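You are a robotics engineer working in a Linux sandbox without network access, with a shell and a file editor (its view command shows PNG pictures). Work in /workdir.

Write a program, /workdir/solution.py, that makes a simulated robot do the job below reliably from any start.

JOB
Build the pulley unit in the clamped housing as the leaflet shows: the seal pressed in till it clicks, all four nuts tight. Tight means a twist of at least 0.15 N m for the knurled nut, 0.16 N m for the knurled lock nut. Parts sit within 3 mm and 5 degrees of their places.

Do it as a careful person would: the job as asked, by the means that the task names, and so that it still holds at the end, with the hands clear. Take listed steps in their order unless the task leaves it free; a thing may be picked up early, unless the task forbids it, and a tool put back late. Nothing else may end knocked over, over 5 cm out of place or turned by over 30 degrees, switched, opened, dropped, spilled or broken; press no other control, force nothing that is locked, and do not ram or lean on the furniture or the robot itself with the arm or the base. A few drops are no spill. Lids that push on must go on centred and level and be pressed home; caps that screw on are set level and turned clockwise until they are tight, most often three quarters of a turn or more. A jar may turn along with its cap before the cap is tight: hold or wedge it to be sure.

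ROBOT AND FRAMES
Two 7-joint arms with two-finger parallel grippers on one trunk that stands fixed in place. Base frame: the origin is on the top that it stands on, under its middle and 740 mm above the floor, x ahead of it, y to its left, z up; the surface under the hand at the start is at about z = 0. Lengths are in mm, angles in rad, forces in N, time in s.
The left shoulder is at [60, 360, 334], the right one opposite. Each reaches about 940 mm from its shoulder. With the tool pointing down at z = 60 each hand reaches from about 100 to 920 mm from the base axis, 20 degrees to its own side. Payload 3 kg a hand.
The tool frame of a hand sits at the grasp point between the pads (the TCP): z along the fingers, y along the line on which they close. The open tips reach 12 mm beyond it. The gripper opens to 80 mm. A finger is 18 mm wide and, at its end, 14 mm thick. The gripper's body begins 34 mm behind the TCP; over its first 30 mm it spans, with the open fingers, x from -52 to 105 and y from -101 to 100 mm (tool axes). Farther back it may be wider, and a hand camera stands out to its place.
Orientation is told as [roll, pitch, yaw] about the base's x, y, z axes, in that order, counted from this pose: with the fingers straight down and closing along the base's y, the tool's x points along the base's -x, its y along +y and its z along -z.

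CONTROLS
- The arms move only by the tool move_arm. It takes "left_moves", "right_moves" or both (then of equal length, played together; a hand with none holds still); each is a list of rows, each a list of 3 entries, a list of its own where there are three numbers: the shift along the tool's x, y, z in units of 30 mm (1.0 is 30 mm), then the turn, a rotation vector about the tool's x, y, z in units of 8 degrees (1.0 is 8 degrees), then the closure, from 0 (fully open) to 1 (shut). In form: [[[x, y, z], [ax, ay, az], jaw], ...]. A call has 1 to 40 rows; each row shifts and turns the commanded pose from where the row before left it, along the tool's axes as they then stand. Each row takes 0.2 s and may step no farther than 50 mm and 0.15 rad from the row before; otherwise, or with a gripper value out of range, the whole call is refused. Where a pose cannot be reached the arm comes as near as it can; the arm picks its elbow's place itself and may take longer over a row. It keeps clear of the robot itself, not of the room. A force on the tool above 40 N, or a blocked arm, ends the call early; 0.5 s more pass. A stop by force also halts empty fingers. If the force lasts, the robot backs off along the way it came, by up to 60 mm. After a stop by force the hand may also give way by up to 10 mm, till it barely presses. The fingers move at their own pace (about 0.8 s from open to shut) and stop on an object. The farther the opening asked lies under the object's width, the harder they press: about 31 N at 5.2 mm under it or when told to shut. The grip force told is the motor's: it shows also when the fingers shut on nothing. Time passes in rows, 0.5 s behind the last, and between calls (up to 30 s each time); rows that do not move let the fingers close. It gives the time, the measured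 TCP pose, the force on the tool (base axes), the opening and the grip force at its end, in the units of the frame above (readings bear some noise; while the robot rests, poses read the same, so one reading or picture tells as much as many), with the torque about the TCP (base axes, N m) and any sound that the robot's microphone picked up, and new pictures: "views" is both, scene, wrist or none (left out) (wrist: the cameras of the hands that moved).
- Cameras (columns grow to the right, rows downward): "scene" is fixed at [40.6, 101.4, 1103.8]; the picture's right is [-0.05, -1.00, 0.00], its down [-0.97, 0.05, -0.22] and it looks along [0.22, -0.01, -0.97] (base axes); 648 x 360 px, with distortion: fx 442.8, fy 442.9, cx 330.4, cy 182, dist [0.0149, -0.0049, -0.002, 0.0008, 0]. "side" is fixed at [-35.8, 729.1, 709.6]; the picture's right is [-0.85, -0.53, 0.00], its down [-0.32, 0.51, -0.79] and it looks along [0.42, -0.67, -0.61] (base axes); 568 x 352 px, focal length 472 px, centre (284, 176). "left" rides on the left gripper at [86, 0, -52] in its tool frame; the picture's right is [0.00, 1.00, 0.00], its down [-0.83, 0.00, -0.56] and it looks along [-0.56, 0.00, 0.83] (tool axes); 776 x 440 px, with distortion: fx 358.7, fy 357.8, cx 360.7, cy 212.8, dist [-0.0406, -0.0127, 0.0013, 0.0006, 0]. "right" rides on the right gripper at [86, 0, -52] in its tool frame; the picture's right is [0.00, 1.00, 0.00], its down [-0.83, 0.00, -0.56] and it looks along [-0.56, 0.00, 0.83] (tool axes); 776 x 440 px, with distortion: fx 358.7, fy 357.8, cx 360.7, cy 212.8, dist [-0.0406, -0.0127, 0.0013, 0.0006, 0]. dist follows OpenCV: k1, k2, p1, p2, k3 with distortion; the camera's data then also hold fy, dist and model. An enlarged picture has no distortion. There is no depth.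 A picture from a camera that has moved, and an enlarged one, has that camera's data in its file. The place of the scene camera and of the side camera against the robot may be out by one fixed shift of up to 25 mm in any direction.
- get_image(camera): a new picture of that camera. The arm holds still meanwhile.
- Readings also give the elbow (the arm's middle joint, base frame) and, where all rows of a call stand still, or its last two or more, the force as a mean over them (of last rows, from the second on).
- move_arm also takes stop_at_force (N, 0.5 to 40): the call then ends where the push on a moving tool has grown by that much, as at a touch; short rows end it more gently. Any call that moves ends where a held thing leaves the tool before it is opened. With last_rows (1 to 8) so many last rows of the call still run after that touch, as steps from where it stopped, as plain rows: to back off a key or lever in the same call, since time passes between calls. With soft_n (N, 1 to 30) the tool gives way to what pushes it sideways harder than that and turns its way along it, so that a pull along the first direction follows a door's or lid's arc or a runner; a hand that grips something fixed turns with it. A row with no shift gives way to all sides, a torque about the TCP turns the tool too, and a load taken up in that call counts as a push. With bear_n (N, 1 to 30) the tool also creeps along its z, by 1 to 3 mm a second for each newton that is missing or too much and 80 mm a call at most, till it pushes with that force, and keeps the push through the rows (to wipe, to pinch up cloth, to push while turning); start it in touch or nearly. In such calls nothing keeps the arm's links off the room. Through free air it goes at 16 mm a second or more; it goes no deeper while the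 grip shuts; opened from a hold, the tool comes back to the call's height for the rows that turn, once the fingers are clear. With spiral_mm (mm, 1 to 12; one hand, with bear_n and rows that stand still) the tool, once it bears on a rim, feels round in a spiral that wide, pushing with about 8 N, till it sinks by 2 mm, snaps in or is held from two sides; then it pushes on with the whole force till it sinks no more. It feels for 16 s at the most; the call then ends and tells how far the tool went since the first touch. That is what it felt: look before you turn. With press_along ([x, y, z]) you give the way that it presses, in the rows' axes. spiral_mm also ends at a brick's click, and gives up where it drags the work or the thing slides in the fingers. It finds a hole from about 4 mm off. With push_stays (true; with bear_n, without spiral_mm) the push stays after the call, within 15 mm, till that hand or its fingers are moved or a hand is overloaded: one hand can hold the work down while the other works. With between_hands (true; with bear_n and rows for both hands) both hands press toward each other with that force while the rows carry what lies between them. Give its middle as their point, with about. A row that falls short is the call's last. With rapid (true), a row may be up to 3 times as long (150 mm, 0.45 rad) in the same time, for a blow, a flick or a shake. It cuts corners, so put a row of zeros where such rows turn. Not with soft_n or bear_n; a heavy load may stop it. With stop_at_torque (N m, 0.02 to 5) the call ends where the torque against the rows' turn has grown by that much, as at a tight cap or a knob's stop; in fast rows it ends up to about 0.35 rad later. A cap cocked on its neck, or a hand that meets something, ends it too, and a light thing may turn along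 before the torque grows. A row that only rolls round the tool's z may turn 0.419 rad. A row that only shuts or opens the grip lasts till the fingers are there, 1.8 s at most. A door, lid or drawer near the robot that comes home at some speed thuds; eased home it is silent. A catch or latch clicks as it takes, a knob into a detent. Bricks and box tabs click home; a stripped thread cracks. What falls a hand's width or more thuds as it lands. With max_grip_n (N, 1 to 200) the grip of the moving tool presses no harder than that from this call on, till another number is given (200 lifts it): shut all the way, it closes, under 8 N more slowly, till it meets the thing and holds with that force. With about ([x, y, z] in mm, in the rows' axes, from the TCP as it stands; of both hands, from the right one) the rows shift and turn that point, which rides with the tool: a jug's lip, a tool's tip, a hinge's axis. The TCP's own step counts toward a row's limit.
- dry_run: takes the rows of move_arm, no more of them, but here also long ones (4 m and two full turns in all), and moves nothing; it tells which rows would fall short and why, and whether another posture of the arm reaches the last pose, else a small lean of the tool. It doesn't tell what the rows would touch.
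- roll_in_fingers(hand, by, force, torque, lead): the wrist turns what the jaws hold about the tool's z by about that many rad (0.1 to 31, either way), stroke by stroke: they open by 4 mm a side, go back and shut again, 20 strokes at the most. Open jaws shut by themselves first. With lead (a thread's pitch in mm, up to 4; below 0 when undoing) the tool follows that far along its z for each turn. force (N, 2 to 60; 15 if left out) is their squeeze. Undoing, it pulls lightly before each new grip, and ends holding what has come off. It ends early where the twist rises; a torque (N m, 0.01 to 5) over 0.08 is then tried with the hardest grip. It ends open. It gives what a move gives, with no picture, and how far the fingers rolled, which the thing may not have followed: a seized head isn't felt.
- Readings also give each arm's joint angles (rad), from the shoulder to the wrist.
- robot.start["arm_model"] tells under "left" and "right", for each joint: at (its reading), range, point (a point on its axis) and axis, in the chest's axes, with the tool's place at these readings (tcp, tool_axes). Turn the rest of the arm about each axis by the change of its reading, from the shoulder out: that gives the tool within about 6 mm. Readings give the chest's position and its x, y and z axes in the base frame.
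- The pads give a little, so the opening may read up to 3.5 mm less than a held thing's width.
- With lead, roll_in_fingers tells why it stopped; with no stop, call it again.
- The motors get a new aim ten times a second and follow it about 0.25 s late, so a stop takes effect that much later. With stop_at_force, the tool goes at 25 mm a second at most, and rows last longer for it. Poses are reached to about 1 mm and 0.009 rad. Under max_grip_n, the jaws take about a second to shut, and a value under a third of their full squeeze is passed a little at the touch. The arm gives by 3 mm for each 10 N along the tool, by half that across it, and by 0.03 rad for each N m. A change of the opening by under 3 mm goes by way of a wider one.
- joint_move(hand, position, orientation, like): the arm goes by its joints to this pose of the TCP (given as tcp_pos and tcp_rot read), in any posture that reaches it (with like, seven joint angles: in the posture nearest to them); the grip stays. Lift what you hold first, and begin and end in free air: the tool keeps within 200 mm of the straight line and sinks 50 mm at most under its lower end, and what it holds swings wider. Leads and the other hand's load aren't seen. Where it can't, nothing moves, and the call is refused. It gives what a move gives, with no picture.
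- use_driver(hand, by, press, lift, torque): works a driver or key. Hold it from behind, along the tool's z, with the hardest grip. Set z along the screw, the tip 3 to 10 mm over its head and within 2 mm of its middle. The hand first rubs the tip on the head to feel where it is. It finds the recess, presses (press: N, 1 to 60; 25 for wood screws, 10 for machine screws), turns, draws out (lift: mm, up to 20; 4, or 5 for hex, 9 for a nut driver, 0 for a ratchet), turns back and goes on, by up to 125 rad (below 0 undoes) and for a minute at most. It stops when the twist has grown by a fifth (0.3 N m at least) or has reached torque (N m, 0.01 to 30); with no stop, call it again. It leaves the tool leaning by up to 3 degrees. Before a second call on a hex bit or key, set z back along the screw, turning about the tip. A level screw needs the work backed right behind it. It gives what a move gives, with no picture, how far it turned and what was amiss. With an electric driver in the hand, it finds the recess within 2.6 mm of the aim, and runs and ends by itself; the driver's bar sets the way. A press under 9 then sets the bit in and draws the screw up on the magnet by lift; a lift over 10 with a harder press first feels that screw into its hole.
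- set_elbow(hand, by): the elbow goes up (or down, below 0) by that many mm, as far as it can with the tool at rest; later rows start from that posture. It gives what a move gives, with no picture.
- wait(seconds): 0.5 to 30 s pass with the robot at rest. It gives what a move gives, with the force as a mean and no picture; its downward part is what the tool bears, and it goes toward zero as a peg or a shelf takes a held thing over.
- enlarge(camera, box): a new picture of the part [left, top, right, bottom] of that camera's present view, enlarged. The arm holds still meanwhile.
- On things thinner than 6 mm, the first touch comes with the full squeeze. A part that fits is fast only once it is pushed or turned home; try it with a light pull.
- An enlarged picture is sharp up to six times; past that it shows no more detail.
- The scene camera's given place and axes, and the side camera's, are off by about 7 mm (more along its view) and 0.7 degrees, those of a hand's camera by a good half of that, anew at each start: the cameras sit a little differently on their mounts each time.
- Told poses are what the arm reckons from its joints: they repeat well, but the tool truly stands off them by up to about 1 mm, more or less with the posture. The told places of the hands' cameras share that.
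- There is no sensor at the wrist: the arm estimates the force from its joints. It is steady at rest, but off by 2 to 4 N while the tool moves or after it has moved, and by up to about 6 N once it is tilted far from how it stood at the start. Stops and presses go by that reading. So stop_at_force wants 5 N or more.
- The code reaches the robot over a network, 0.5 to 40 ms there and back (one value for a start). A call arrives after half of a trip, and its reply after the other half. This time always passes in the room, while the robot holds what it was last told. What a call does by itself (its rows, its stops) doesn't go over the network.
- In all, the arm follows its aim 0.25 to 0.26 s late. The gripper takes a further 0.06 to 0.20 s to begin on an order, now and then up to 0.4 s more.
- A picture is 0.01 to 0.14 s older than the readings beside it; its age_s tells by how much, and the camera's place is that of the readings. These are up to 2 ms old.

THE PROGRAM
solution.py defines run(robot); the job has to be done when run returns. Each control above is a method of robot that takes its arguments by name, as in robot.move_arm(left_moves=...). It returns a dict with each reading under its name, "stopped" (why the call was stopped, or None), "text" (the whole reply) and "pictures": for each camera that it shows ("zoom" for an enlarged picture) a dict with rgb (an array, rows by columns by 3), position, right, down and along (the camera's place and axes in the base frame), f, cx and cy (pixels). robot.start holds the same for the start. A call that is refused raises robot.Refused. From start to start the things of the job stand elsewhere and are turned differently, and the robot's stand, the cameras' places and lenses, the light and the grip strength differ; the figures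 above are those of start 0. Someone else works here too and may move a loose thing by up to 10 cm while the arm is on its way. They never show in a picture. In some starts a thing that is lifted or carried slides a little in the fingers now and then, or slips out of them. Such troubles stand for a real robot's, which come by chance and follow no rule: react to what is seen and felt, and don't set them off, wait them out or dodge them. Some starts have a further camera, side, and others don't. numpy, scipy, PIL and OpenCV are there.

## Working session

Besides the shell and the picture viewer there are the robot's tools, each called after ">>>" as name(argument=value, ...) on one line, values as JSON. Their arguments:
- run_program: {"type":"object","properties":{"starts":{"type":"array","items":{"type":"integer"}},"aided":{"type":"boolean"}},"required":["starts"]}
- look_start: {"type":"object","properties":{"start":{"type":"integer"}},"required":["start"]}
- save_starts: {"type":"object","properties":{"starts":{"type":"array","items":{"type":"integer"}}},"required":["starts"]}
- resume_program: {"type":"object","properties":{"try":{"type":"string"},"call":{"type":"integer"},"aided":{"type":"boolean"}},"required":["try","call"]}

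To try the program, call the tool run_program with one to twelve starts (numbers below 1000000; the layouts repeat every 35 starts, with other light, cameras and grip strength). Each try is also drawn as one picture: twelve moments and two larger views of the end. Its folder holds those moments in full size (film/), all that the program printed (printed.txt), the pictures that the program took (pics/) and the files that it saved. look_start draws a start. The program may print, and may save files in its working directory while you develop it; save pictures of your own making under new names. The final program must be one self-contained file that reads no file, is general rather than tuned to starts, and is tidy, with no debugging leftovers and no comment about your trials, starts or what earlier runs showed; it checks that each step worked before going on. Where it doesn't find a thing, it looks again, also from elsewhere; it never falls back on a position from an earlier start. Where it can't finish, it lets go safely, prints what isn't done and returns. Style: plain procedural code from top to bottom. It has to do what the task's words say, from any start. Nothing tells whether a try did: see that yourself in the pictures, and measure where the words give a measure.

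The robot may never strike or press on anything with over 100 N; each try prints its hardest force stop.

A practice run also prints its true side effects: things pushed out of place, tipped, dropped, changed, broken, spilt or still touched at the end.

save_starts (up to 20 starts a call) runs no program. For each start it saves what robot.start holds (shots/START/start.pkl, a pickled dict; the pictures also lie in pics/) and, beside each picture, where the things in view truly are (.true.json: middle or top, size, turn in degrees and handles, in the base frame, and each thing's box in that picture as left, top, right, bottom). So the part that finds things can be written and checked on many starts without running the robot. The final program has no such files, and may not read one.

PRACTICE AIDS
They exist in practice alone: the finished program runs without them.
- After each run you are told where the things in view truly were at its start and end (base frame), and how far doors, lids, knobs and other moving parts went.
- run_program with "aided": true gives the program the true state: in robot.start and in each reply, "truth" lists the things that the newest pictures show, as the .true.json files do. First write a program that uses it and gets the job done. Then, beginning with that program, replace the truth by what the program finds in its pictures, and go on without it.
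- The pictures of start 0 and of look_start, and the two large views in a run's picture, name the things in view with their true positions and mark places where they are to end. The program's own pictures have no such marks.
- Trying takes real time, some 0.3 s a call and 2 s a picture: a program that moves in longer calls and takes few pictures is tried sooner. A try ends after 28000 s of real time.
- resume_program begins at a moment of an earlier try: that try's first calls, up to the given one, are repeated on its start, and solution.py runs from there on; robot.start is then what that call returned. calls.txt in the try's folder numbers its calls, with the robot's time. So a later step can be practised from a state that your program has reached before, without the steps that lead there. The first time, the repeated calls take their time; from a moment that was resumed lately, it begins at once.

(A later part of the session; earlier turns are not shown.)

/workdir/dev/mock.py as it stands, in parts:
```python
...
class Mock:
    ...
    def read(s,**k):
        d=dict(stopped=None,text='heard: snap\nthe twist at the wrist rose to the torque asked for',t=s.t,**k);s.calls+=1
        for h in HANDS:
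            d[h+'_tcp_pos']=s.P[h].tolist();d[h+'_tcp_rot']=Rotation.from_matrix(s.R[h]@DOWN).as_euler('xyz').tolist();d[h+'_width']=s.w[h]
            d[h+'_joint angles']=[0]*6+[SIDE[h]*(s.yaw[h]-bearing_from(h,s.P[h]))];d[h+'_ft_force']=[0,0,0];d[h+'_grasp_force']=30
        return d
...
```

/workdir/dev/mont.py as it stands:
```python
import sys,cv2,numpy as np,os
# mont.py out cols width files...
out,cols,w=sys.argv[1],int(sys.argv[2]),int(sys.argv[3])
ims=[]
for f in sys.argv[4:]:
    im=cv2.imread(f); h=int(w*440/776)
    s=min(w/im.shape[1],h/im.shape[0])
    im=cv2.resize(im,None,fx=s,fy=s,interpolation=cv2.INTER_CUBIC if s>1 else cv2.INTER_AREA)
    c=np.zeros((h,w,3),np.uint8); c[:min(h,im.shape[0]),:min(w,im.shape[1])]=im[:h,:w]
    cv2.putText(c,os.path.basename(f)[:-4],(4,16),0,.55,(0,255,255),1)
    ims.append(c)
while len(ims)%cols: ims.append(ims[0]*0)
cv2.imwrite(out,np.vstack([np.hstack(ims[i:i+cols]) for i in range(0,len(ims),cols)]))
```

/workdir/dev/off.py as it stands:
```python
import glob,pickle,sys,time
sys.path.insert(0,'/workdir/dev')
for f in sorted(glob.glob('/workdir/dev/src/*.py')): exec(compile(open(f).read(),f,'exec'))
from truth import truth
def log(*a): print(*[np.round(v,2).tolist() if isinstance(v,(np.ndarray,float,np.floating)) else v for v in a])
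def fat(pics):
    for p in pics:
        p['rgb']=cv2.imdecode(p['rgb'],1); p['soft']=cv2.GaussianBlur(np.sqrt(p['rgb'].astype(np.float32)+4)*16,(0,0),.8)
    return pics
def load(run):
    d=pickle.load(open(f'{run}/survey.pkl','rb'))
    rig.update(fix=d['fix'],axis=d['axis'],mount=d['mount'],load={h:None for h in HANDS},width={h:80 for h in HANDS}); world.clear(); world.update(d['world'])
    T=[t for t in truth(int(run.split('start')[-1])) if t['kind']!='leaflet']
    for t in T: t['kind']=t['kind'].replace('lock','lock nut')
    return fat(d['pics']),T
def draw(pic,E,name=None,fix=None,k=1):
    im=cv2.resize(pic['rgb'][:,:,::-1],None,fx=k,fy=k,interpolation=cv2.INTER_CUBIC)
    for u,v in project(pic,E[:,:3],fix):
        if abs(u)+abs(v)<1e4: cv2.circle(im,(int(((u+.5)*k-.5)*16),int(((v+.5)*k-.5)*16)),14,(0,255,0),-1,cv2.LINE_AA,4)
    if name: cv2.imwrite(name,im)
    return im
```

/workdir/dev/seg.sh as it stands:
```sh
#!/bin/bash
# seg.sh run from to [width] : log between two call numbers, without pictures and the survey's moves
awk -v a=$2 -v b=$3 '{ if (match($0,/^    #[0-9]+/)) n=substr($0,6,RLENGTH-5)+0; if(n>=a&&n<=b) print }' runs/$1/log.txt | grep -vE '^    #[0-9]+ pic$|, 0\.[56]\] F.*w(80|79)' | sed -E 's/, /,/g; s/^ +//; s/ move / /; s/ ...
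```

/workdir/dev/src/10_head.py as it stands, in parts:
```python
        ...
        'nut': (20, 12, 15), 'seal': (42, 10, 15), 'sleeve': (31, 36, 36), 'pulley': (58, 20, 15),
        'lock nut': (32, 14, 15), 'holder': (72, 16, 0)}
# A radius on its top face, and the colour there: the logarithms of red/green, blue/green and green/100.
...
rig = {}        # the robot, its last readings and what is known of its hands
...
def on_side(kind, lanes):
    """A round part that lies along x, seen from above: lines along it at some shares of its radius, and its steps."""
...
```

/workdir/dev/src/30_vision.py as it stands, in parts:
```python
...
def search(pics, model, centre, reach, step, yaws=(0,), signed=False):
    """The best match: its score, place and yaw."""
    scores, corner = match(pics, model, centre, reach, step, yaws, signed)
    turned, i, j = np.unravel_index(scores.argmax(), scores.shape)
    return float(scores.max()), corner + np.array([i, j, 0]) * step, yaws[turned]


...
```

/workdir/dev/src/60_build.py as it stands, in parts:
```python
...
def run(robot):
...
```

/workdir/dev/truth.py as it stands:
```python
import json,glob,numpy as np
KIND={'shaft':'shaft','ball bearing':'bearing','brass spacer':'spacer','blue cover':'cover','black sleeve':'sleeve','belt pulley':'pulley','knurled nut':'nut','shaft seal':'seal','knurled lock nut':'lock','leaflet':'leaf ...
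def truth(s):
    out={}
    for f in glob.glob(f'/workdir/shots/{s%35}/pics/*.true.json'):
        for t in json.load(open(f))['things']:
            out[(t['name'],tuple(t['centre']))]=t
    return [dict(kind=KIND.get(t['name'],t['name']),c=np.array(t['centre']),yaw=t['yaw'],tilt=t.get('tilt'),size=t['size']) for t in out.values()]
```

```bash
cd /workdir; cat > tmp/l4.py <<'EOF'
exec(open('/workdir/dev/off.py').read())
for f in glob.glob('runs/027_start1[123][378]/*_loc.pkl'):
    d=pickle.load(open(f,'rb'));part=d['part']
    if not part['lying']: continue
    rig.update(d['rig']);pic=fat([d['pic']])[0];out=[]
    for lanes in((-1,1),(-.9,-.45,.45,.9),(-1,-.5,0,.5,1)):
      for step in (.4,1.):
        s,at,y=search([pic],on_side('shaft',lanes),part['at'],12,step,part['yaw']+np.radians(range(-12,13)));out+=[s,at[:2].round(),round(np.degrees(y)),'|']
    log(f[9:],*out)
EOF
python tmp/l4.py
```

```text
start117/0067_loc.pkl 0.42 [416.0, 281.0] 56 | 0.45 [417.0, 286.0] 59 | 0.55 [415.0, 281.0] 58 | 0.57 [417.0, 286.0] 59 | 0.49 [412.0, 283.0] 60 | 0.57 [417.0, 280.0] 55 |
start123/0305_loc.pkl 0.24 [613.0, 469.0] 180 | 0.25 [618.0, 463.0] 176 | 0.28 [614.0, 470.0] 180 | 0.27 [613.0, 483.0] 186 | 0.27 [629.0, 481.0] 180 | 0.27 [613.0, 482.0] 179 |
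```

```bash
cd /workdir; for r in runs/027_*; do echo ${r#runs/027_start} $(grep -h "roll\|^height \(nut\|lock\)" $r/log.txt | sed -E 's/.*fingers rolled: ([-0-9.]+) strokes: ([0-9]+)( stopped)?.*/\1x\2\3/; s/ stopped/! |/; s/^height.*//') g=$(grep -h "w24\.[0-9]*/" $r/log.txt | head -1 | sed -E 's/.*\///; s/ .*//'); done; dev/seg.sh 027_start118 340 356 260; dev/seg.sh 027_start132 226 232 260;  dev/seg.sh 027_start132 275 292 200 | grep -v "^part"
```

```text
107 0.367x2! | 0.035x2! | 0.017x2! | 2.007x3 0.733x2! | g=22.5
109 0.192x2! | 0.367x2! | 0.349x2! | 2.007x2 1.431x3! | g=36.2
110 0.192x2! | 0.209x2! | 0.035x2! | 2.007x2 1.414x3! | g=28.2
116 0.035x2! | 0.035x2! | 0.367x2! | 2.007x2 0.559x2! | g=41.3
117 0.995x2 0.995x2 0.995x2 0.995x2 0.995x2 0.995x2 0.995x2 0.995x2 0.995x2 0.995x2 0.995x2 0.995x1 0.541x2! | 0.035x2! | 0.035x2! | 2.007x2 0.733x2! | g=29.0
118 0.995x1 0.995x1 0.017x2! | 0.995x2 0.995x2 0.017x2! | 0.192x2! | 2.007x2 2.007x2 0.035x2! | g=28.9
123 g=30.9
124 0.035x2! | 0.995x1 0.995x1 0.995x1 0.995x2 0.995x1 0.995x1 0.995x1 0.995x1 0.995x1 0.995x1 0.995x1 0.995x1 0.995x1 0.995x2 0.995x1 0.995x1 0.995x2 0.035x2! | 0.995x1 0.995x1 0.995x2 0.646x2! | 2.007x2 1.396x3! | g=24.2
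127 0.995x1 0.035x2! | 0.192x2! | 0.192x2! | 2.007x2 1.518x3! | g=30.1
132 0.017x2! | 0.349x2! | 0.017x2! | 2.007x2 0.838x2! | g=38.6
138 g=26.2
139 0.017x2! | 0.209x2! | 0.035x2! | 2.007x2 1.396x3! | g=38.2
#340 1003 r [344.5,-118,200,0.25,0] F[-2.5,1.2,-1.6] w79.8/0.2
#342 1008 r [294.9,-104.6,199.9,2.34,0] F[-2.8,1.8,-1.1] w79.8/0.1
height seal -1 0.55
#344 1011 r [306,-114.8,202.5,1.53,0.4] F[-2.4,0.3,-1.9] w35.6/0.1 right hand out of reach,approached as far as the arm can: row 9 (row 9: the arm would meet the robot's body; short by 2 mm and 0.122 rad)
#345 1013 r [317.2,-124.5,165.1,0.75,0.78] F[-1.1,-0.4,-2] w35.6/0.1
#346 1015 r [317.4,-125,135.3,0.74,0.78] F[-0.8,0.7,-2.3] w35.6/0.1
#347 1018 r [318,-124.5,125.1,0.74,0.78] F[0.4,1.1,-0.7] w35.3/0 heard: snap STOP13: force
#348 1020 r [317.8,-124.7,193.8,0.74,0.78] F[-1.1,0.5,-2.5] w35.6/0
grasp sleeve right [375.75,-355.25,36,0.02,0] -8 [57.93] 4 0
#349 1026 r [375.5,-355.2,127.3,0.01,-0] F[-1.8,0.9,-1.9] w80.1/0.2
locate sleeve 0.85 [376.33,-357.02,-0.77,0] 0.73 [0.58,-1.77,-0.77]
#351 1030 r [376.7,-355.9,57.1,0.02,0] F[-1.7,1.7,0.6] w44/0.1
#352 1031 r [376.7,-356.8,35.4,0.01,0] F[-2.5,1.3,-0.4] w44/0
#353 1033 r [376.7,-356.8,35.2,0.01,0] F[-2.3,1,-0.6] w30.8/29.1
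#354 1034 r [375.3,-357.3,58,0.01,-0] F[-2.2,1.1,-1.7] w30.8/28.6
carry [315.59,-125.64,148.2,0.84,0] [23.33]
#355 1038 r [315.3,-126.2,211.9,0.84,0] F[-1.3,0,-0.5] w30.8/28.7
in hand sleeve 0.79 [-0.61,-0.64,1.3,0.43,-0] 0.81 y -0.86
#227 670 r [314.8,134.1,200.1,0.63,-0] F[-1.6,0.6,0.3] w79.8/0
height nut -1 0.9
grasp nut right [249.75,-245.75,17.12,0.54,0.3] 4 [41.43] 4 0
#229 676 r [265.9,-234.2,103.4,0.54,0.3] F[-2,-0.6,-2.1] w79.8/0
locate nut 0.92 [249.81,-246.4,-0.36,0] 0.98 [0.06,-0.65,-0.36]
#231 679 r [253.9,-244.9,51.9,0.54,0.3] F[0.2,1.1,0] w32.7/0.1 right hand out of reach,approached as far as the arm can: row 12 (row 12: the arm would meet the robot's body; short by 3 mm and 0 rad)
#232 680 r [266.6,-236.3,103.3,0.54,0.3] F[-0.7,1,-0.7] w32.7/0
#275 716 r [469.6,-379.8,330.3,1.57,0] F[0.4,0.1,1.3] w80.1/0.1
grasp nut left [249.75,-245.75,15.64,-1.57,-0.08] 4.99 [47.55] 4 1
#276 722 l [249.3,-239.2,104.2,-1.57,-0.08] F[2.2,0.6,0.4] w79.8/0.1
locate nut 0.96 [249.91,-245.76,0.47,-0] 1 [0.16,-0.01,0.47]
#278 725 l [249.2,-246.2,37.7,-1.56,-0.07] F[3.3,-0.7,1.8] w32.4/0
#279 727 l [249.6,-245.3,15.5,-1.56,-0.08] F[3.2,3.5,1.6] w32.4/0.1
#280 728 l [249.6,-245.3,15.4,-1.56,-0.08] F[3.5,3.5,1.8] w17.7/38.9
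#281 729 l [250.2,-245.9,37.7,-1.57,-0.08] F[3,1.3,0.8] w17.7/39.2
carry [290,30.97,116.9,-1.46,-0.08] [10.58]
#282 733 l [288.7,30.9,191,-1.46,-0.07] F[2.2,1.3,0.2] w17.7/38.5
in hand nut 0.95 [-3.9,-0.22,1.53,-1.71,-0] 0.65 y 0
#284 734 l [290.4,35,192,-1.46,-0.06] F[2.1,1,0] w17.7/39.6
#285 737 l [289.1,35,132.6,-1.46,-0.06] F[2,-0.2,0.7] w17.7/39
#286 738 l [289.1,34.6,123.7,-1.46,-0.06] F[2.2,2.2,-0.5] w17.7/39.5 STOP4: force
#287 743 l [289.7,31.3,115.9,-1.46,-0.06] F[3.6,1,3.3] w17.7/39 went: [0.3,-3.1,-7.8] STOP2: it sank and bears again,or is held from two sides
#288 744 l [289.7,31.3,115.8,-1.46,-0.06] F[2.9,1.2,2] w27.9/0
#289 746 l [289.1,31.5,195.6,-1.46,-0.06] F[1.9,1.3,0.4] w27.9/0
#290 749 l [317.5,16.7,199.6,-0.46,0] F[1.5,1.4,-0.4] w80.1/0.1
#292 754 l [265.9,14.9,199.3,-2.56,-0] F[2.4,1.7,0.9] w80.1/0.1
```

```bash
cd /workdir; python dev/mont.py tmp/m.png 2 640 runs/027_start132/0283_hand.jpg $(grep -B1 "in hand pulley 0.39" runs/027_start109/log.txt | head -1 | sed -E 's/.*#([0-9]+).*/\1/' | xargs printf "runs/027_start109/%04d_hand.jpg"); n=$(grep -n "roll" runs/027_start117/log.txt | head -1 | cut -d: -f1); sed -n "$((n-26)),$((n+6))p" runs/027_start117/log.txt | grep -v " pic$" | sed -E 's/, /,/g' | cut -c1-120; grep -h "in hand" runs/027_*/log.txt | grep -v shaft | sed -E 's/, /,/g; s/lock nut/lock/' | awk '{split($5,a,/[][,]/); if (a[2]^2+a[4]^2>6.2 || a[5]^2>9) print}'
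```

```text
in hand nut 0.81 [-2.41,0.3,0.83,-0.15,-0.0] 0.88 y 0.39
    #216 419 move r [362.5,22.5,191.1,0.59,-0.0] F[-0.4,1.4,-1.7] w18.0/29.2
    #217 422 move r [362.4,22.7,132.3,0.6,-0.0] F[0.4,0.4,-1.1] w18.0/28.8
    #218 423 move r [362.6,22.5,117.8,0.59,0.0] F[0.1,0.2,-1.8] w18.0/28.9
    #219 424 move r [362.8,22.2,116.7,0.59,0.0] F[0.1,0.1,-0.8] w28.1/0.0
    #220 426 move r [361.8,22.4,195.5,0.59,-0.0] F[0.2,0.1,-3.0] w28.1/0.1
    #221 428 move r [393.0,35.8,200.0,0.4,0.0] F[-1.5,-0.4,-3.0] w79.9/0.1
    #223 433 move r [340.4,41.9,199.9,2.5,0.0] F[1.1,2.1,-2.7] w79.9/0.0
height nut -1.0 0.9
    #225 438 move r [364.6,24.5,194.3,0.72,-0.0] F[-2.6,1.4,-1.6] w27.5/0.1
    #226 441 move r [364.4,24.4,135.8,0.72,0.01] F[-0.7,0.7,0.7] w27.5/0.0
    #227 442 move r [364.3,23.8,114.6,0.72,0.0] F[0.3,1.6,-2.1] w27.5/0.0
    #228 454 move r [364.3,24.2,114.8,0.72,-0.01] F[-2.0,0.2,-1.6] w27.0/0.1
    #229 466 move r [364.7,24.5,114.8,0.73,0.0] F[-0.4,0.2,-2.3] w26.8/0.1
    #230 478 move r [364.3,23.7,114.1,0.72,0.0] F[-1.0,0.7,-1.8] w26.8/0.1
    #231 490 move r [364.9,24.3,113.7,0.72,-0.0] F[-1.4,1.9,-2.2] w27.0/0.0
    #232 503 move r [364.8,24.2,113.3,0.72,-0.0] F[-0.1,1.2,-2.0] w27.0/0.1
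    #233 515 move r [364.2,23.9,112.4,0.72,0.0] F[-1.4,0.5,-1.7] w27.4/0.0
    #234 527 move r [364.3,24.0,112.6,0.73,-0.0] F[0.4,1.5,-2.9] w27.2/0.0
    #235 539 move r [364.6,24.1,111.9,0.73,-0.0] F[-0.9,2.3,-1.6] w27.0/0.1
    #236 550 move r [364.6,24.8,111.8,0.72,0.0] F[-1.1,2.3,-0.7] w26.8/0.1
    #237 552 move r [365.2,23.9,111.7,0.72,0.0] F[0.0,0.5,-1.0] w19.1/29.0
    #238 553 move r [365.2,23.9,111.7,0.72,0.0] F[-1.2,2.5,-1.8] w27.0/0.1
    #239 554 move r [364.2,24.4,111.5,0.72,0.0] F[-1.2,1.6,-1.7] w27.0/0.0
    #240 568 roll r [363.9,23.6,111.2,0.19,0.0] F[-0.2,0.9,-1.9] w31.0/0.0 fingers rolled: 0.995 strokes: 2
    #241 570 move r [365.7,24.4,112.2,0.73,0.0] F[0.1,0.7,-2.2] w27.0/0.0
    #242 586 roll r [365.7,24.1,112.7,0.22,0.0] F[-1.0,1.7,-1.6] w30.8/0.1 fingers rolled: 0.995 strokes: 2
    #243 587 move r [364.7,25.0,111.6,0.73,0.0] F[-2.3,1.1,-1.0] w26.6/0.0
    #244 602 roll r [365.4,24.0,111.1,0.22,0.0] F[-0.6,0.3,-0.9] w31.0/0.0 fingers rolled: 0.995 strokes: 2
    #245 604 move r [364.6,24.0,111.7,0.72,0.0] F[-0.7,1.7,-1.5] w27.0/0.0
    #246 619 roll r [364.5,24.3,111.5,-0.25,0.0] F[0.5,1.8,-1.1] w30.1/0.2 fingers rolled: 0.995 strokes: 2
in hand nut 0.81 [-2.32,0.63,1.29,-1.24,-0.0] 0.69 y 0.39
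in hand nut 0.81 [-2.41,0.3,0.83,-0.15,-0.0] 0.88 y 0.39
in hand nut 0.89 [-2.54,-0.04,1.85,-1.58,-0.0] 0.56 y -0.09
in hand pulley 0.73 [-0.42,1.34,6.28,-0.44,0.0] 0.9 y 1.04
in hand nut 0.95 [-3.9,-0.22,1.53,-1.71,-0.0] 0.65 y 0.0
```

View /workdir/tmp/m.png

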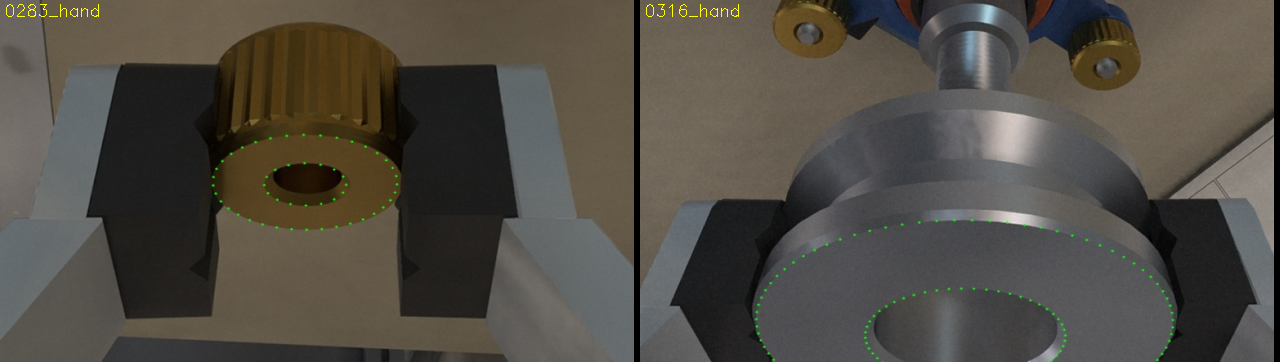

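```bash
cd /workdir; cat > dev/turns.py <<'EOF'
# turns.py run end-yaws... : how far each nut turned between being set on its stud and the end (mod 360)
import sys,re,numpy as np
sys.path.insert(0,'/workdir/dev');from truth import truth
def nuts(run,ends):
    n=int(run.split('start')[-1]);T=[t for t in truth(n) if t['kind'] in('nut','lock')]
    L=[l for l in open(run+'/log.txt') if not l.rstrip().endswith('pic')];out=[]
    st=lambda l:eval(re.search(r'\[.*?\]',l).group(0))
    for i,l in enumerate(L):
        if l.startswith('height') and 'nut' in l and 'roll' not in ''.join(L[i-5:i]):
            g=max(j for j in range(i) if L[j].startswith('grasp'));moves=[x for x in L[g:i] if x.startswith('    #')]
            held=[x for x in moves if float(re.search(r'/([\d.]+)',x).group(1))>15]
            a,b=st(held[0]),st(held[-1]);t=min(T,key=lambda t:np.linalg.norm(t['c'][:2]-a[:2]))
            e=min(ends,key=lambda e:np.hypot(e[0]-b[0],e[1]-b[1]))
            ok=np.linalg.norm(t['c'][:2]-a[:2])<7 and not any('w0.0' in x for x in L[:g] if 'move' in x and np.linalg.norm(np.array(st(x)[:2])-a[:2])<5)
            out.append(f"{(t['yaw']+np.degrees(b[3]-a[3])-e[2])%360:.0f}" if ok else '-')
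    print(run,*out)
if __name__=='__main__':
    E={116:(265,-76,97,-152,5,95),127:(265,24,-162,-62,-75,2),118:(315,-126,-158,-40,-71,29),117:(315,24,121,9,165,-112),109:(315,-26,-48,154,-122,-49),132:(315,74,-74,-107,-138,-26),139:(315,-126,-31,-14,69,-86),110:(315,-26,48,78,29,73),124:(315,-26,12,95,-3,-48),107:(265,24,-4,46,-14,92)}
    for s,(x,y,a,b,c,d) in E.items(): nuts(f'runs/027_start{s}',[(x+50,y,a),(x-25,y+43,b),(x-25,y-43,c),(x,y,d)])
EOF
python dev/turns.py; n=$(grep -n "roll" runs/027_start124/log.txt | sed -n 2p | cut -d: -f1); sed -n "$((n-8)),$((n+8))p" runs/027_start124/log.txt | grep -v " pic$" | sed -E 's/, /,/g' | cut -c1-120
```

```text
runs/027_start116 27 25 31 355
runs/027_start127 22 26 26 360
runs/027_start118 24 - 26 360
runs/027_start117 27 16 23 358
runs/027_start109 25 28 24 1
runs/027_start132 29 30 30 357
runs/027_start139 24 - 26 4
runs/027_start110 28 22 22 0
runs/027_start124 21 26 32 358
runs/027_start107 18 17 20 1
    #215 604 move r [290.6,17.1,113.5,2.82,0.0] F[-1.3,-1.0,2.2] w27.2/0.0
    #216 615 move r [289.8,16.8,112.8,2.82,0.0] F[-0.7,-0.9,1.3] w27.2/0.1
    #217 627 move r [290.1,16.9,112.6,2.82,-0.0] F[-0.4,0.1,0.7] w27.2/0.0
    #218 639 move r [290.0,16.8,111.6,2.82,0.0] F[0.7,-1.4,1.2] w27.2/0.0
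    #219 650 move r [290.1,16.7,111.7,2.82,0.0] F[-0.8,-0.4,2.1] w27.4/0.0
    #220 652 move r [290.4,17.3,111.7,2.82,0.0] F[0.1,2.4,1.4] w18.5/24.1
    #221 653 move r [290.3,16.3,111.7,2.82,0.0] F[-0.1,-0.4,1.3] w26.6/0.1
    #222 654 move r [289.7,17.0,111.5,2.82,-0.01] F[-0.4,-0.2,0.1] w26.6/0.1
    #223 661 roll r [289.9,17.9,111.5,1.82,-0.0] F[-0.9,-0.2,1.2] w30.2/0.0 fingers rolled: 0.995 strokes: 1
    #224 664 move r [290.4,16.6,111.6,2.82,-0.0] F[0.0,-0.3,1.2] w27.2/0.1
    #225 671 roll r [289.9,17.5,111.2,1.82,0.0] F[-1.4,-0.6,1.3] w30.2/0.0 fingers rolled: 0.995 strokes: 1
    #226 673 move r [290.8,16.4,111.8,2.82,0.0] F[-1.2,-0.3,1.1] w27.2/0.0
    #227 681 roll r [290.0,16.8,111.3,1.82,-0.0] F[-0.9,-1.2,2.1] w30.2/0.0 fingers rolled: 0.995 strokes: 1
    #228 683 move r [290.3,17.3,111.8,2.82,0.0] F[-1.6,-1.7,2.5] w27.2/0.1
    #229 698 roll r [289.8,17.6,111.8,2.45,-0.0] F[-0.6,-1.2,0.3] w30.2/0.0 fingers rolled: 0.995 strokes: 2
    #230 700 move r [289.9,16.8,111.2,2.82,0.0] F[-1.0,-0.4,0.7] w27.2/0.1
    #231 706 roll r [289.8,17.1,111.0,1.82,-0.0] F[0.4,-0.2,2.6] w29.1/0.0 fingers rolled: 0.995 strokes: 1
```

```bash
cd /workdir; wc -l dev/src/*.py; cat dev/src/10_head.py dev/src/20_motion.py
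```

```text
  112 dev/src/10_head.py
  193 dev/src/20_motion.py
  125 dev/src/30_vision.py
  135 dev/src/40_survey.py
  195 dev/src/50_grasp.py
  209 dev/src/60_build.py
  969 total
"""Builds the pulley unit in the clamped housing, step by step as the leaflet shows.

Lengths are in mm, angles in rad. A stance is a hand's [x, y, z, yaw, pitch].
A model is an array of edge points of a thing, each with its tangent.
"""
import re

import cv2
import numpy as np
from scipy.spatial.transform import Rotation

HANDS = ('left', 'right')
SIDE = {'left': 1, 'right': -1}
SHOULDER = {hand: np.array([60., 360 * SIDE[hand], 334]) for hand in HANDS}
YAW_RANGE = {'left': (-3.5, 1.9), 'right': (-1.9, 3.5)}     # counted from the line shoulder-hand
DOWN = np.diag([-1., 1, -1])
UP = np.array([0, 0, 1.])
FLAT = np.array([1., 1, 0])

# For each kind: the diameter where it is gripped, its height, and the TCP's height over its underside.
SIZE = {'shaft': (25, 146, 118), 'bearing': (52, 15, 17), 'spacer': (33, 16, 18), 'cover': (52, 24, 27),
        'nut': (20, 12, 15), 'seal': (42, 10, 15), 'sleeve': (31, 36, 36), 'pulley': (58, 20, 15),
        'lock nut': (32, 14, 15), 'holder': (72, 16, 0)}
# A radius on its top face, and the colour there: the logarithms of red/green, blue/green and green/100.
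LOOKS = {'shaft': (4, .03, -.03, .3), 'bearing': (19.8, .84, -.15, -.65), 'spacer': (15, .22, -.6, .15),
         'cover': (24.2, -.25, .33, -.45), 'nut': (6.6, .28, -.8, .1), 'seal': (18.7, .7, -.47, -.43),
         'sleeve': (14.3, .08, -.1, -.8), 'pulley': (21, .03, -.03, .6), 'lock nut': (12.2, .1, -.07, -1.1),
         'holder': (25, .03, -.03, -.3)}
COUNT = {**dict.fromkeys(SIZE, 1), 'bearing': 2, 'nut': 3}
STUD_ANGLES = np.radians([0, 120, -120])
STUDS = np.array([[50 * np.cos(a), 50 * np.sin(a), 0] for a in STUD_ANGLES])

# The hand as balls in the tool's frame (x, y, z, radius): a finger from its pad outward, and the rest.
FINGER = np.array([[-4, 7, 7, 7], [4, 7, 7, 7], [0, 7, -5, 9], [0, 17, -24, 11]])
BODY = np.array([[0, y, z, 20] for y in range(-84, 85, 24) for z in (-53, -72, -90)]
                + [[-40, y, z, 15] for y in (-6, 6) for z in (-54, -70)] + [[0, 0, z, 46] for z in range(-260, -130, 30)]
                + [[93, 0, -65, 21], [45, 0, -87, 9], [65, 0, -79, 9], [0, -68, -127, 23], [0, 88, -115, 14]], float)
# The housing with all on it but the pulley, as upright rounded blocks: x, y, half sides, radius, height.
BLOCKS = np.array([[0, 0, 70, 95, 0, 25], [0, 0, 12, 97, 0, 49], [0, 0, 0, 0, 58, 35], [0, 0, 0, 0, 36, 95],
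                   [0, 0, 0, 0, 27, 110], [0, 0, 0, 0, 16, 135], [0, 0, 0, 0, 8, 158]]
                  + [[x, y, 0, 0, 11, 110] for x, y, _ in STUDS])

rig = {}        # the robot, its last readings and what is known of its hands
world = {}      # what has been seen on the table


class Trouble(Exception):
    """A step cannot be done."""


# ---------------------------------------------------------------- geometry and models

def unit(v):
    return v / np.linalg.norm(v, axis=-1, keepdims=True)


def turn(yaw, pitch=0.):
    angles = np.stack(np.broadcast_arrays(pitch, yaw), -1)
    return Rotation.from_euler('yz', angles.reshape(-1, 2)).as_matrix().reshape(*angles.shape[:-1], 3, 3)


def nearest(angle, to, period=2 * np.pi):
    return angle + period * np.round((to - angle) / period)


def circle(r, z, x=0, y=0):
    a = np.linspace(0, 2 * np.pi, int(np.clip(r * 4, 12, 90)), endpoint=False)
    return np.c_[x + r * np.cos(a), y + r * np.sin(a), np.full(len(a), z), -np.sin(a), np.cos(a), 0 * a]


def rings(z, *radii):
    return np.vstack([circle(r, z) for r in radii])


def line(a, b, n):
    a, b = np.array(a, float), np.array(b, float)
    return np.c_[np.linspace(a, b, 2 * n + 1)[1::2], np.tile(unit(b - a), (n, 1))]


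def polygon(corners, n):
    return np.vstack([line(a, b, n) for a, b in zip(corners, corners[1:] + corners[:1])])


def placed(model, at, R=np.eye(3)):
    return np.c_[model[:, :3] @ R.T + at, model[:, 3:] @ R.T]


def on_side(kind, lanes):
    """A round part that lies along x, seen from above: lines along it at some shares of its radius, and its steps."""
    width, height, _ = SIZE[kind]
    sections = SHAFT_SECTIONS if kind == 'shaft' else [(-height / 2, height / 2, width / 2)]
    return np.vstack([line([a, r * lane, width / 2], [b, r * lane, width / 2], int((b - a) / 10) + 2)
                      for a, b, r in sections for lane in lanes]
                     + [line([x, -.7 * r, width / 2], [x, .7 * r, width / 2], 5) for *ends, r in sections for x in ends])


SHAFT_SECTIONS = [(-62, -49, 16), (-49, 50, 12.5), (50, 73, 7)]
HOUSING = np.vstack(
    [rings(88, 36, 28), circle(58, 34.8), polygon([[70, 95, 22], [-70, 95, 22], [-70, -95, 22], [70, -95, 22]], 20)]
    + [circle(r, z, x, y) for x, y, _ in STUDS for r, z in ((2, 109), (7, 88))]
    + [circle(6, 24.2, x, y) for x in (-55, 55) for y in (-80, 80)]
    + [polygon([[7.6 * np.cos(a), y + 7.6 * np.sin(a), 47.7] for a in np.arange(6) * np.pi / 3], 3)
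       for y in (-68, 68)])
LEAFLET = polygon([[0, 211, 0], [0, -211, 0], [145, -211, 258], [145, 211, 258]], 8)
MODEL = {'shaft': np.vstack([circle(6.5, 146), circle(12.5, 122.5)[::2], circle(16, 24)[::3]]),
         'bearing': rings(15, 25, 22.8, 16.8, 13.8), 'spacer': rings(16, 16, 13.8), 'nut': rings(12, 9.2, 4.1),
         'seal': rings(10, 20.3, 17.1), 'sleeve': rings(36, 15.1, 13.6), 'pulley': rings(20, 28.2, 13.75),
         'lock nut': rings(14, 15.2, 9.2), 'holder': rings(16, 35.3, 13.9),
         'cover': np.vstack([rings(24, 26, 22.5), circle(36, 12), circle(16.7, 14.5)]
                            + [circle(r, 12, x, y) for x, y, _ in STUDS for r in (10.4, 4.6)])}


# ---------------------------------------------------------------- moving

def act(control, **arguments):
    """Calls a control, keeps its readings and listens for the seal's latch."""
    reply = getattr(rig['robot'], control)(**arguments)
    rig['read'].update(reply)
    for sound in re.findall('snap|pop', ' '.join(re.findall('heard:.*', reply['text']))):
        world['latched'] = sound == 'snap'
    if 'out of reach' in reply['text']:
        reply['stopped'] = reply['stopped'] or 'out of reach'
    return reply


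def other(hand):
    return HANDS[hand == 'left']


def pose(hand):
    """The TCP's measured place and axes."""
    read = rig['read']
    return np.array(read[hand + '_tcp_pos']), Rotation.from_euler('xyz', read[hand + '_tcp_rot']).as_matrix() @ DOWN


def bearing_from(hand, at):
    """The direction from a hand's shoulder to a place."""
    return np.arctan2(at[1] - SHOULDER[hand][1], at[0] - SHOULDER[hand][0])


def stance(hand):
    """The hand's measured stance, its yaw counted as far round as the wrist is wound."""
    at, (_, pitch, yaw) = pose(hand)[0], rig['read'][hand + '_tcp_rot']
    return np.r_[at, nearest(yaw, bearing_from(hand, at) + SIDE[hand] * rig['read'][hand + '_joint angles'][6]), pitch]


def tool_axes(s):
    return turn(s[..., 3], s[..., 4]) @ DOWN


def lifted(s, by):
    return s + [0, 0, by, 0, 0]


def moved_out(s, by):
    """The stance shifted away from the nearer shoulder."""
    return s + np.r_[by * unit(s[:2] - SHOULDER[HANDS[int(s[1] < 0)]][:2]), 0, 0, 0]


def backed(s, by):
    return s - np.r_[by * tool_axes(s)[:, 2], 0, 0]


def between(stances, pace, twist):
    """Small steps along straight lines through the stances."""
    steps = []
    for a, b in zip(stances, stances[1:]):
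        n = np.ceil(max(np.linalg.norm(b[:3] - a[:3]) / pace, np.linalg.norm(b[3:] - a[3:]) / twist, 1))
        steps += list(np.linspace(a, b, int(n) + 1)[1:])
    return np.array(steps)


def row(hand, roll=0., width=None):
    """A row that stays in place, but may roll the hand clockwise or set its opening."""
    if width is not None:
        rig['width'][hand] = min(width, 80)
    return [[0, 0, 0], [0, 0, float(roll / np.radians(8))], float(1 - rig['width'][hand] / 80)]


def rows_through(hand, goals, pace, twist):
    (at, R), rows = pose(hand), []
    for s in between([stance(hand), *goals], pace, twist):
        Q = tool_axes(s)
        rows.append([(R.T @ (s[:3] - at) / 30).tolist(),
                     (Rotation.from_matrix(R.T @ Q).as_rotvec() / np.radians(8)).tolist(), row(hand)[2]])
        at, R = s[:3], Q
    return rows


def play(hand, rows, **options):
    for i in range(0, len(rows), 40):
        reply = act('move_arm', **{hand + '_moves': rows[i:i + 40]}, **options)
        if reply['stopped']:
            break
    return reply


def move(hand, *goals, pace=40, twist=.13, rest=1, **options):
    return play(hand, rows_through(hand, goals, pace, twist) + [row(hand)] * rest, **options)


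def set_jaws(hand, width):
    """Opens or shuts the fingers; gives the opening that they reach."""
    return play(hand, [row(hand, width=width), row(hand)])[hand + '_width']


def reachable(hand, goals):
    rows = rows_through(hand, goals, 150, .8)
    return len(rows) <= 40 and 'short' not in rig['robot'].dry_run(**{hand + '_moves': rows})['text']


def downward(hand):
    return (pose(hand)[1].T @ -UP).tolist()


# ---------------------------------------------------------------- keeping clear

def discs(part):
    """The room that a part takes up, as upright cylinders: x, y, radius, height."""
    width, height, _ = SIZE[part['kind']]
    shape = np.array({'cover': [[0, 0, 36, 24]] + [[x, y, 11, 12] for x, y, _ in STUDS], 'shaft': [[0, 0, 16, 146]]
                      }.get(part['kind'], [[0, 0, width / 2, height]]), float)
    return np.c_[shape[:, :2] @ turn(part['yaw'])[:2, :2].T, shape[:, 2:]] + np.insert(part['at'], 2, 0)


def gap(points, parts):
    """The distance from points to the nearest of some parts, the housing and the leaflet."""
    pulley = [] if world['left']['pulley'] else [[0, 0, 0, 0, 29, 139]]
    blocks = np.array([*np.array([*BLOCKS, *pulley]) + np.r_[world['housing'], 0, 0, 0]]
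                      + [[*disc[:2], 0, 0, *disc[2:]] for part in parts for disc in discs(part)])
    aside = np.linalg.norm(np.maximum(abs(points[..., None, :2] - blocks[:, :2]) - blocks[:, 2:4], 0), axis=-1)
    aside, above = aside - blocks[:, 4], points[..., None, 2] - blocks[:, 5]
    low = np.where((aside > 0) & (above > 0), np.hypot(aside, above), np.maximum(aside, above)).min(-1)
    x, y, z = np.moveaxis((points - world['leaflet'][0]) @ turn(world['leaflet'][1]), -1, 0)
    return np.minimum(low, np.max([abs(y) - 212, .49 * z - .87 * x, z - 267], 0))


def arm_shape(hand, stances):
    """The wrist joint's place, and whether the arm is at ease: not folded up, stretched, leaning back or crowded."""
    along = tool_axes(stances)[..., 2]
    flange = stances[..., :3] - 207 * along - SHOULDER[hand]
    outward = flange * FLAT
    wrist = flange - 88 * unit(outward - along * (outward * along).sum(-1, keepdims=True))
    span = np.linalg.norm(wrist, axis=-1)
    rise = np.arcsin(wrist[..., 2] / span) + np.arccos(np.clip((span ** 2 - 47600) / (653 * span), -1, 1))
    apart = np.linalg.norm((stances[..., :3] - 100 * along - SHOULDER[other(hand)]) * FLAT, axis=-1)
    return wrist + SHOULDER[hand], (span > 208) & (span < 700) & (327 * np.cos(rise) > -110) & (apart > 225)


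def clearance(hand, stances, width=None, skip=None):
    """The least room that the hand and its wrist have in each stance; given a width, also the fingers and their load."""
    balls, load = [*BODY], rig['load'][hand]
    if width:
        balls += [(ball + [0, width / 2, 0, 0]) * [1, side, 1, 1] for ball in FINGER for side in (-1, 1)]
    if width and load:
        rim = circle(61 if load['kind'] == 'cover' else SIZE[load['kind']][0] / 2, 0)[::6]
        balls += [[*point, 1] for point in [load['at'], *placed(rim, load['at'], load['axes'])[:, :3]]]
    balls, parts = np.array(balls), [part for part in world['parts'] if part is not skip]
    centres = stances[:, None, :3] + balls[:, :3] @ np.swapaxes(tool_axes(stances), 1, 2)
    return np.min([(gap(centres, parts) - balls[:, 3]).min(1), gap(arm_shape(hand, stances)[0], parts) - 60,
                   (centres[:, :len(BODY), 2] - BODY[:, 3]).min(1)], 0)


def raised(hand, s, height):
    """The stance brought up to a height, and out from the shoulders as far as the arm needs."""
    s = np.r_[s[:2], max(s[2], height), s[3:]]
    return next((moved_out(s, by) for by in range(0, 260, 10) if arm_shape(hand, moved_out(s, by))[1]), s)


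def route(hand, here, goal):
    """The lowest clear way between two stances: up, round the shoulder, and down."""
    ways = []
    for height in (70, 150, 210, 270, 330):
        a, b = raised(hand, here, height), raised(hand, goal, height)
        arc, hub = np.linspace(a, b, int(np.linalg.norm(b[:2] - a[:2]) / 120) + 2), SHOULDER[hand][:2]
        radii = np.linspace(np.linalg.norm(a[:2] - hub), np.linalg.norm(b[:2] - hub), len(arc))
        arc[:, :2] = hub + unit(arc[:, :2] - hub) * radii[:, None]
        way = [raised(hand, s, 0) for s in arc] + [goal]
        steps = between([here, here, *way], 12, .12)
        room, count = clearance(hand, steps, rig['read'][hand + '_width'] + 1), np.arange(len(steps))
        wanted = np.minimum(np.minimum(room[0] + 2 * count, room[-1] + 2 * count[::-1]) - 3, 18)
        ways.append((min((room - wanted).min(), 0), -height, way))
    return max(ways, key=lambda option: option[:2])[2]


def travel(hand, goal):
    """Takes the hand through free air to a stance; tells whether it is there."""
    reply = move(hand, *route(hand, stance(hand), goal), rest=2)
    return not reply['stopped'] and np.linalg.norm(pose(hand)[0] - goal[:3]) < 15


def park(hand):
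    y = SIDE[hand] * np.clip(450 + SIDE[hand] * world['housing'][1], 380, 520)
    goal = np.array([470, y, 330, -1.57 * SIDE[hand], 0])
    if np.linalg.norm(pose(hand)[0] - goal[:3]) > 20:
        travel(hand, goal)


def wrist_yaws(hand, place, yaws, margin=0):
    """Those of the yaws, give or take whole turns, that the wrist can take at a place; the easiest first."""
    ahead, (low, high) = bearing_from(hand, place), YAW_RANGE[hand]
    yaws = np.add.outer(yaws, 2 * np.pi * np.arange(-1, 2)).ravel() - ahead
    return [ahead + yaw for yaw in sorted(yaws, key=abs) if low + margin <= yaw <= high - margin]
```

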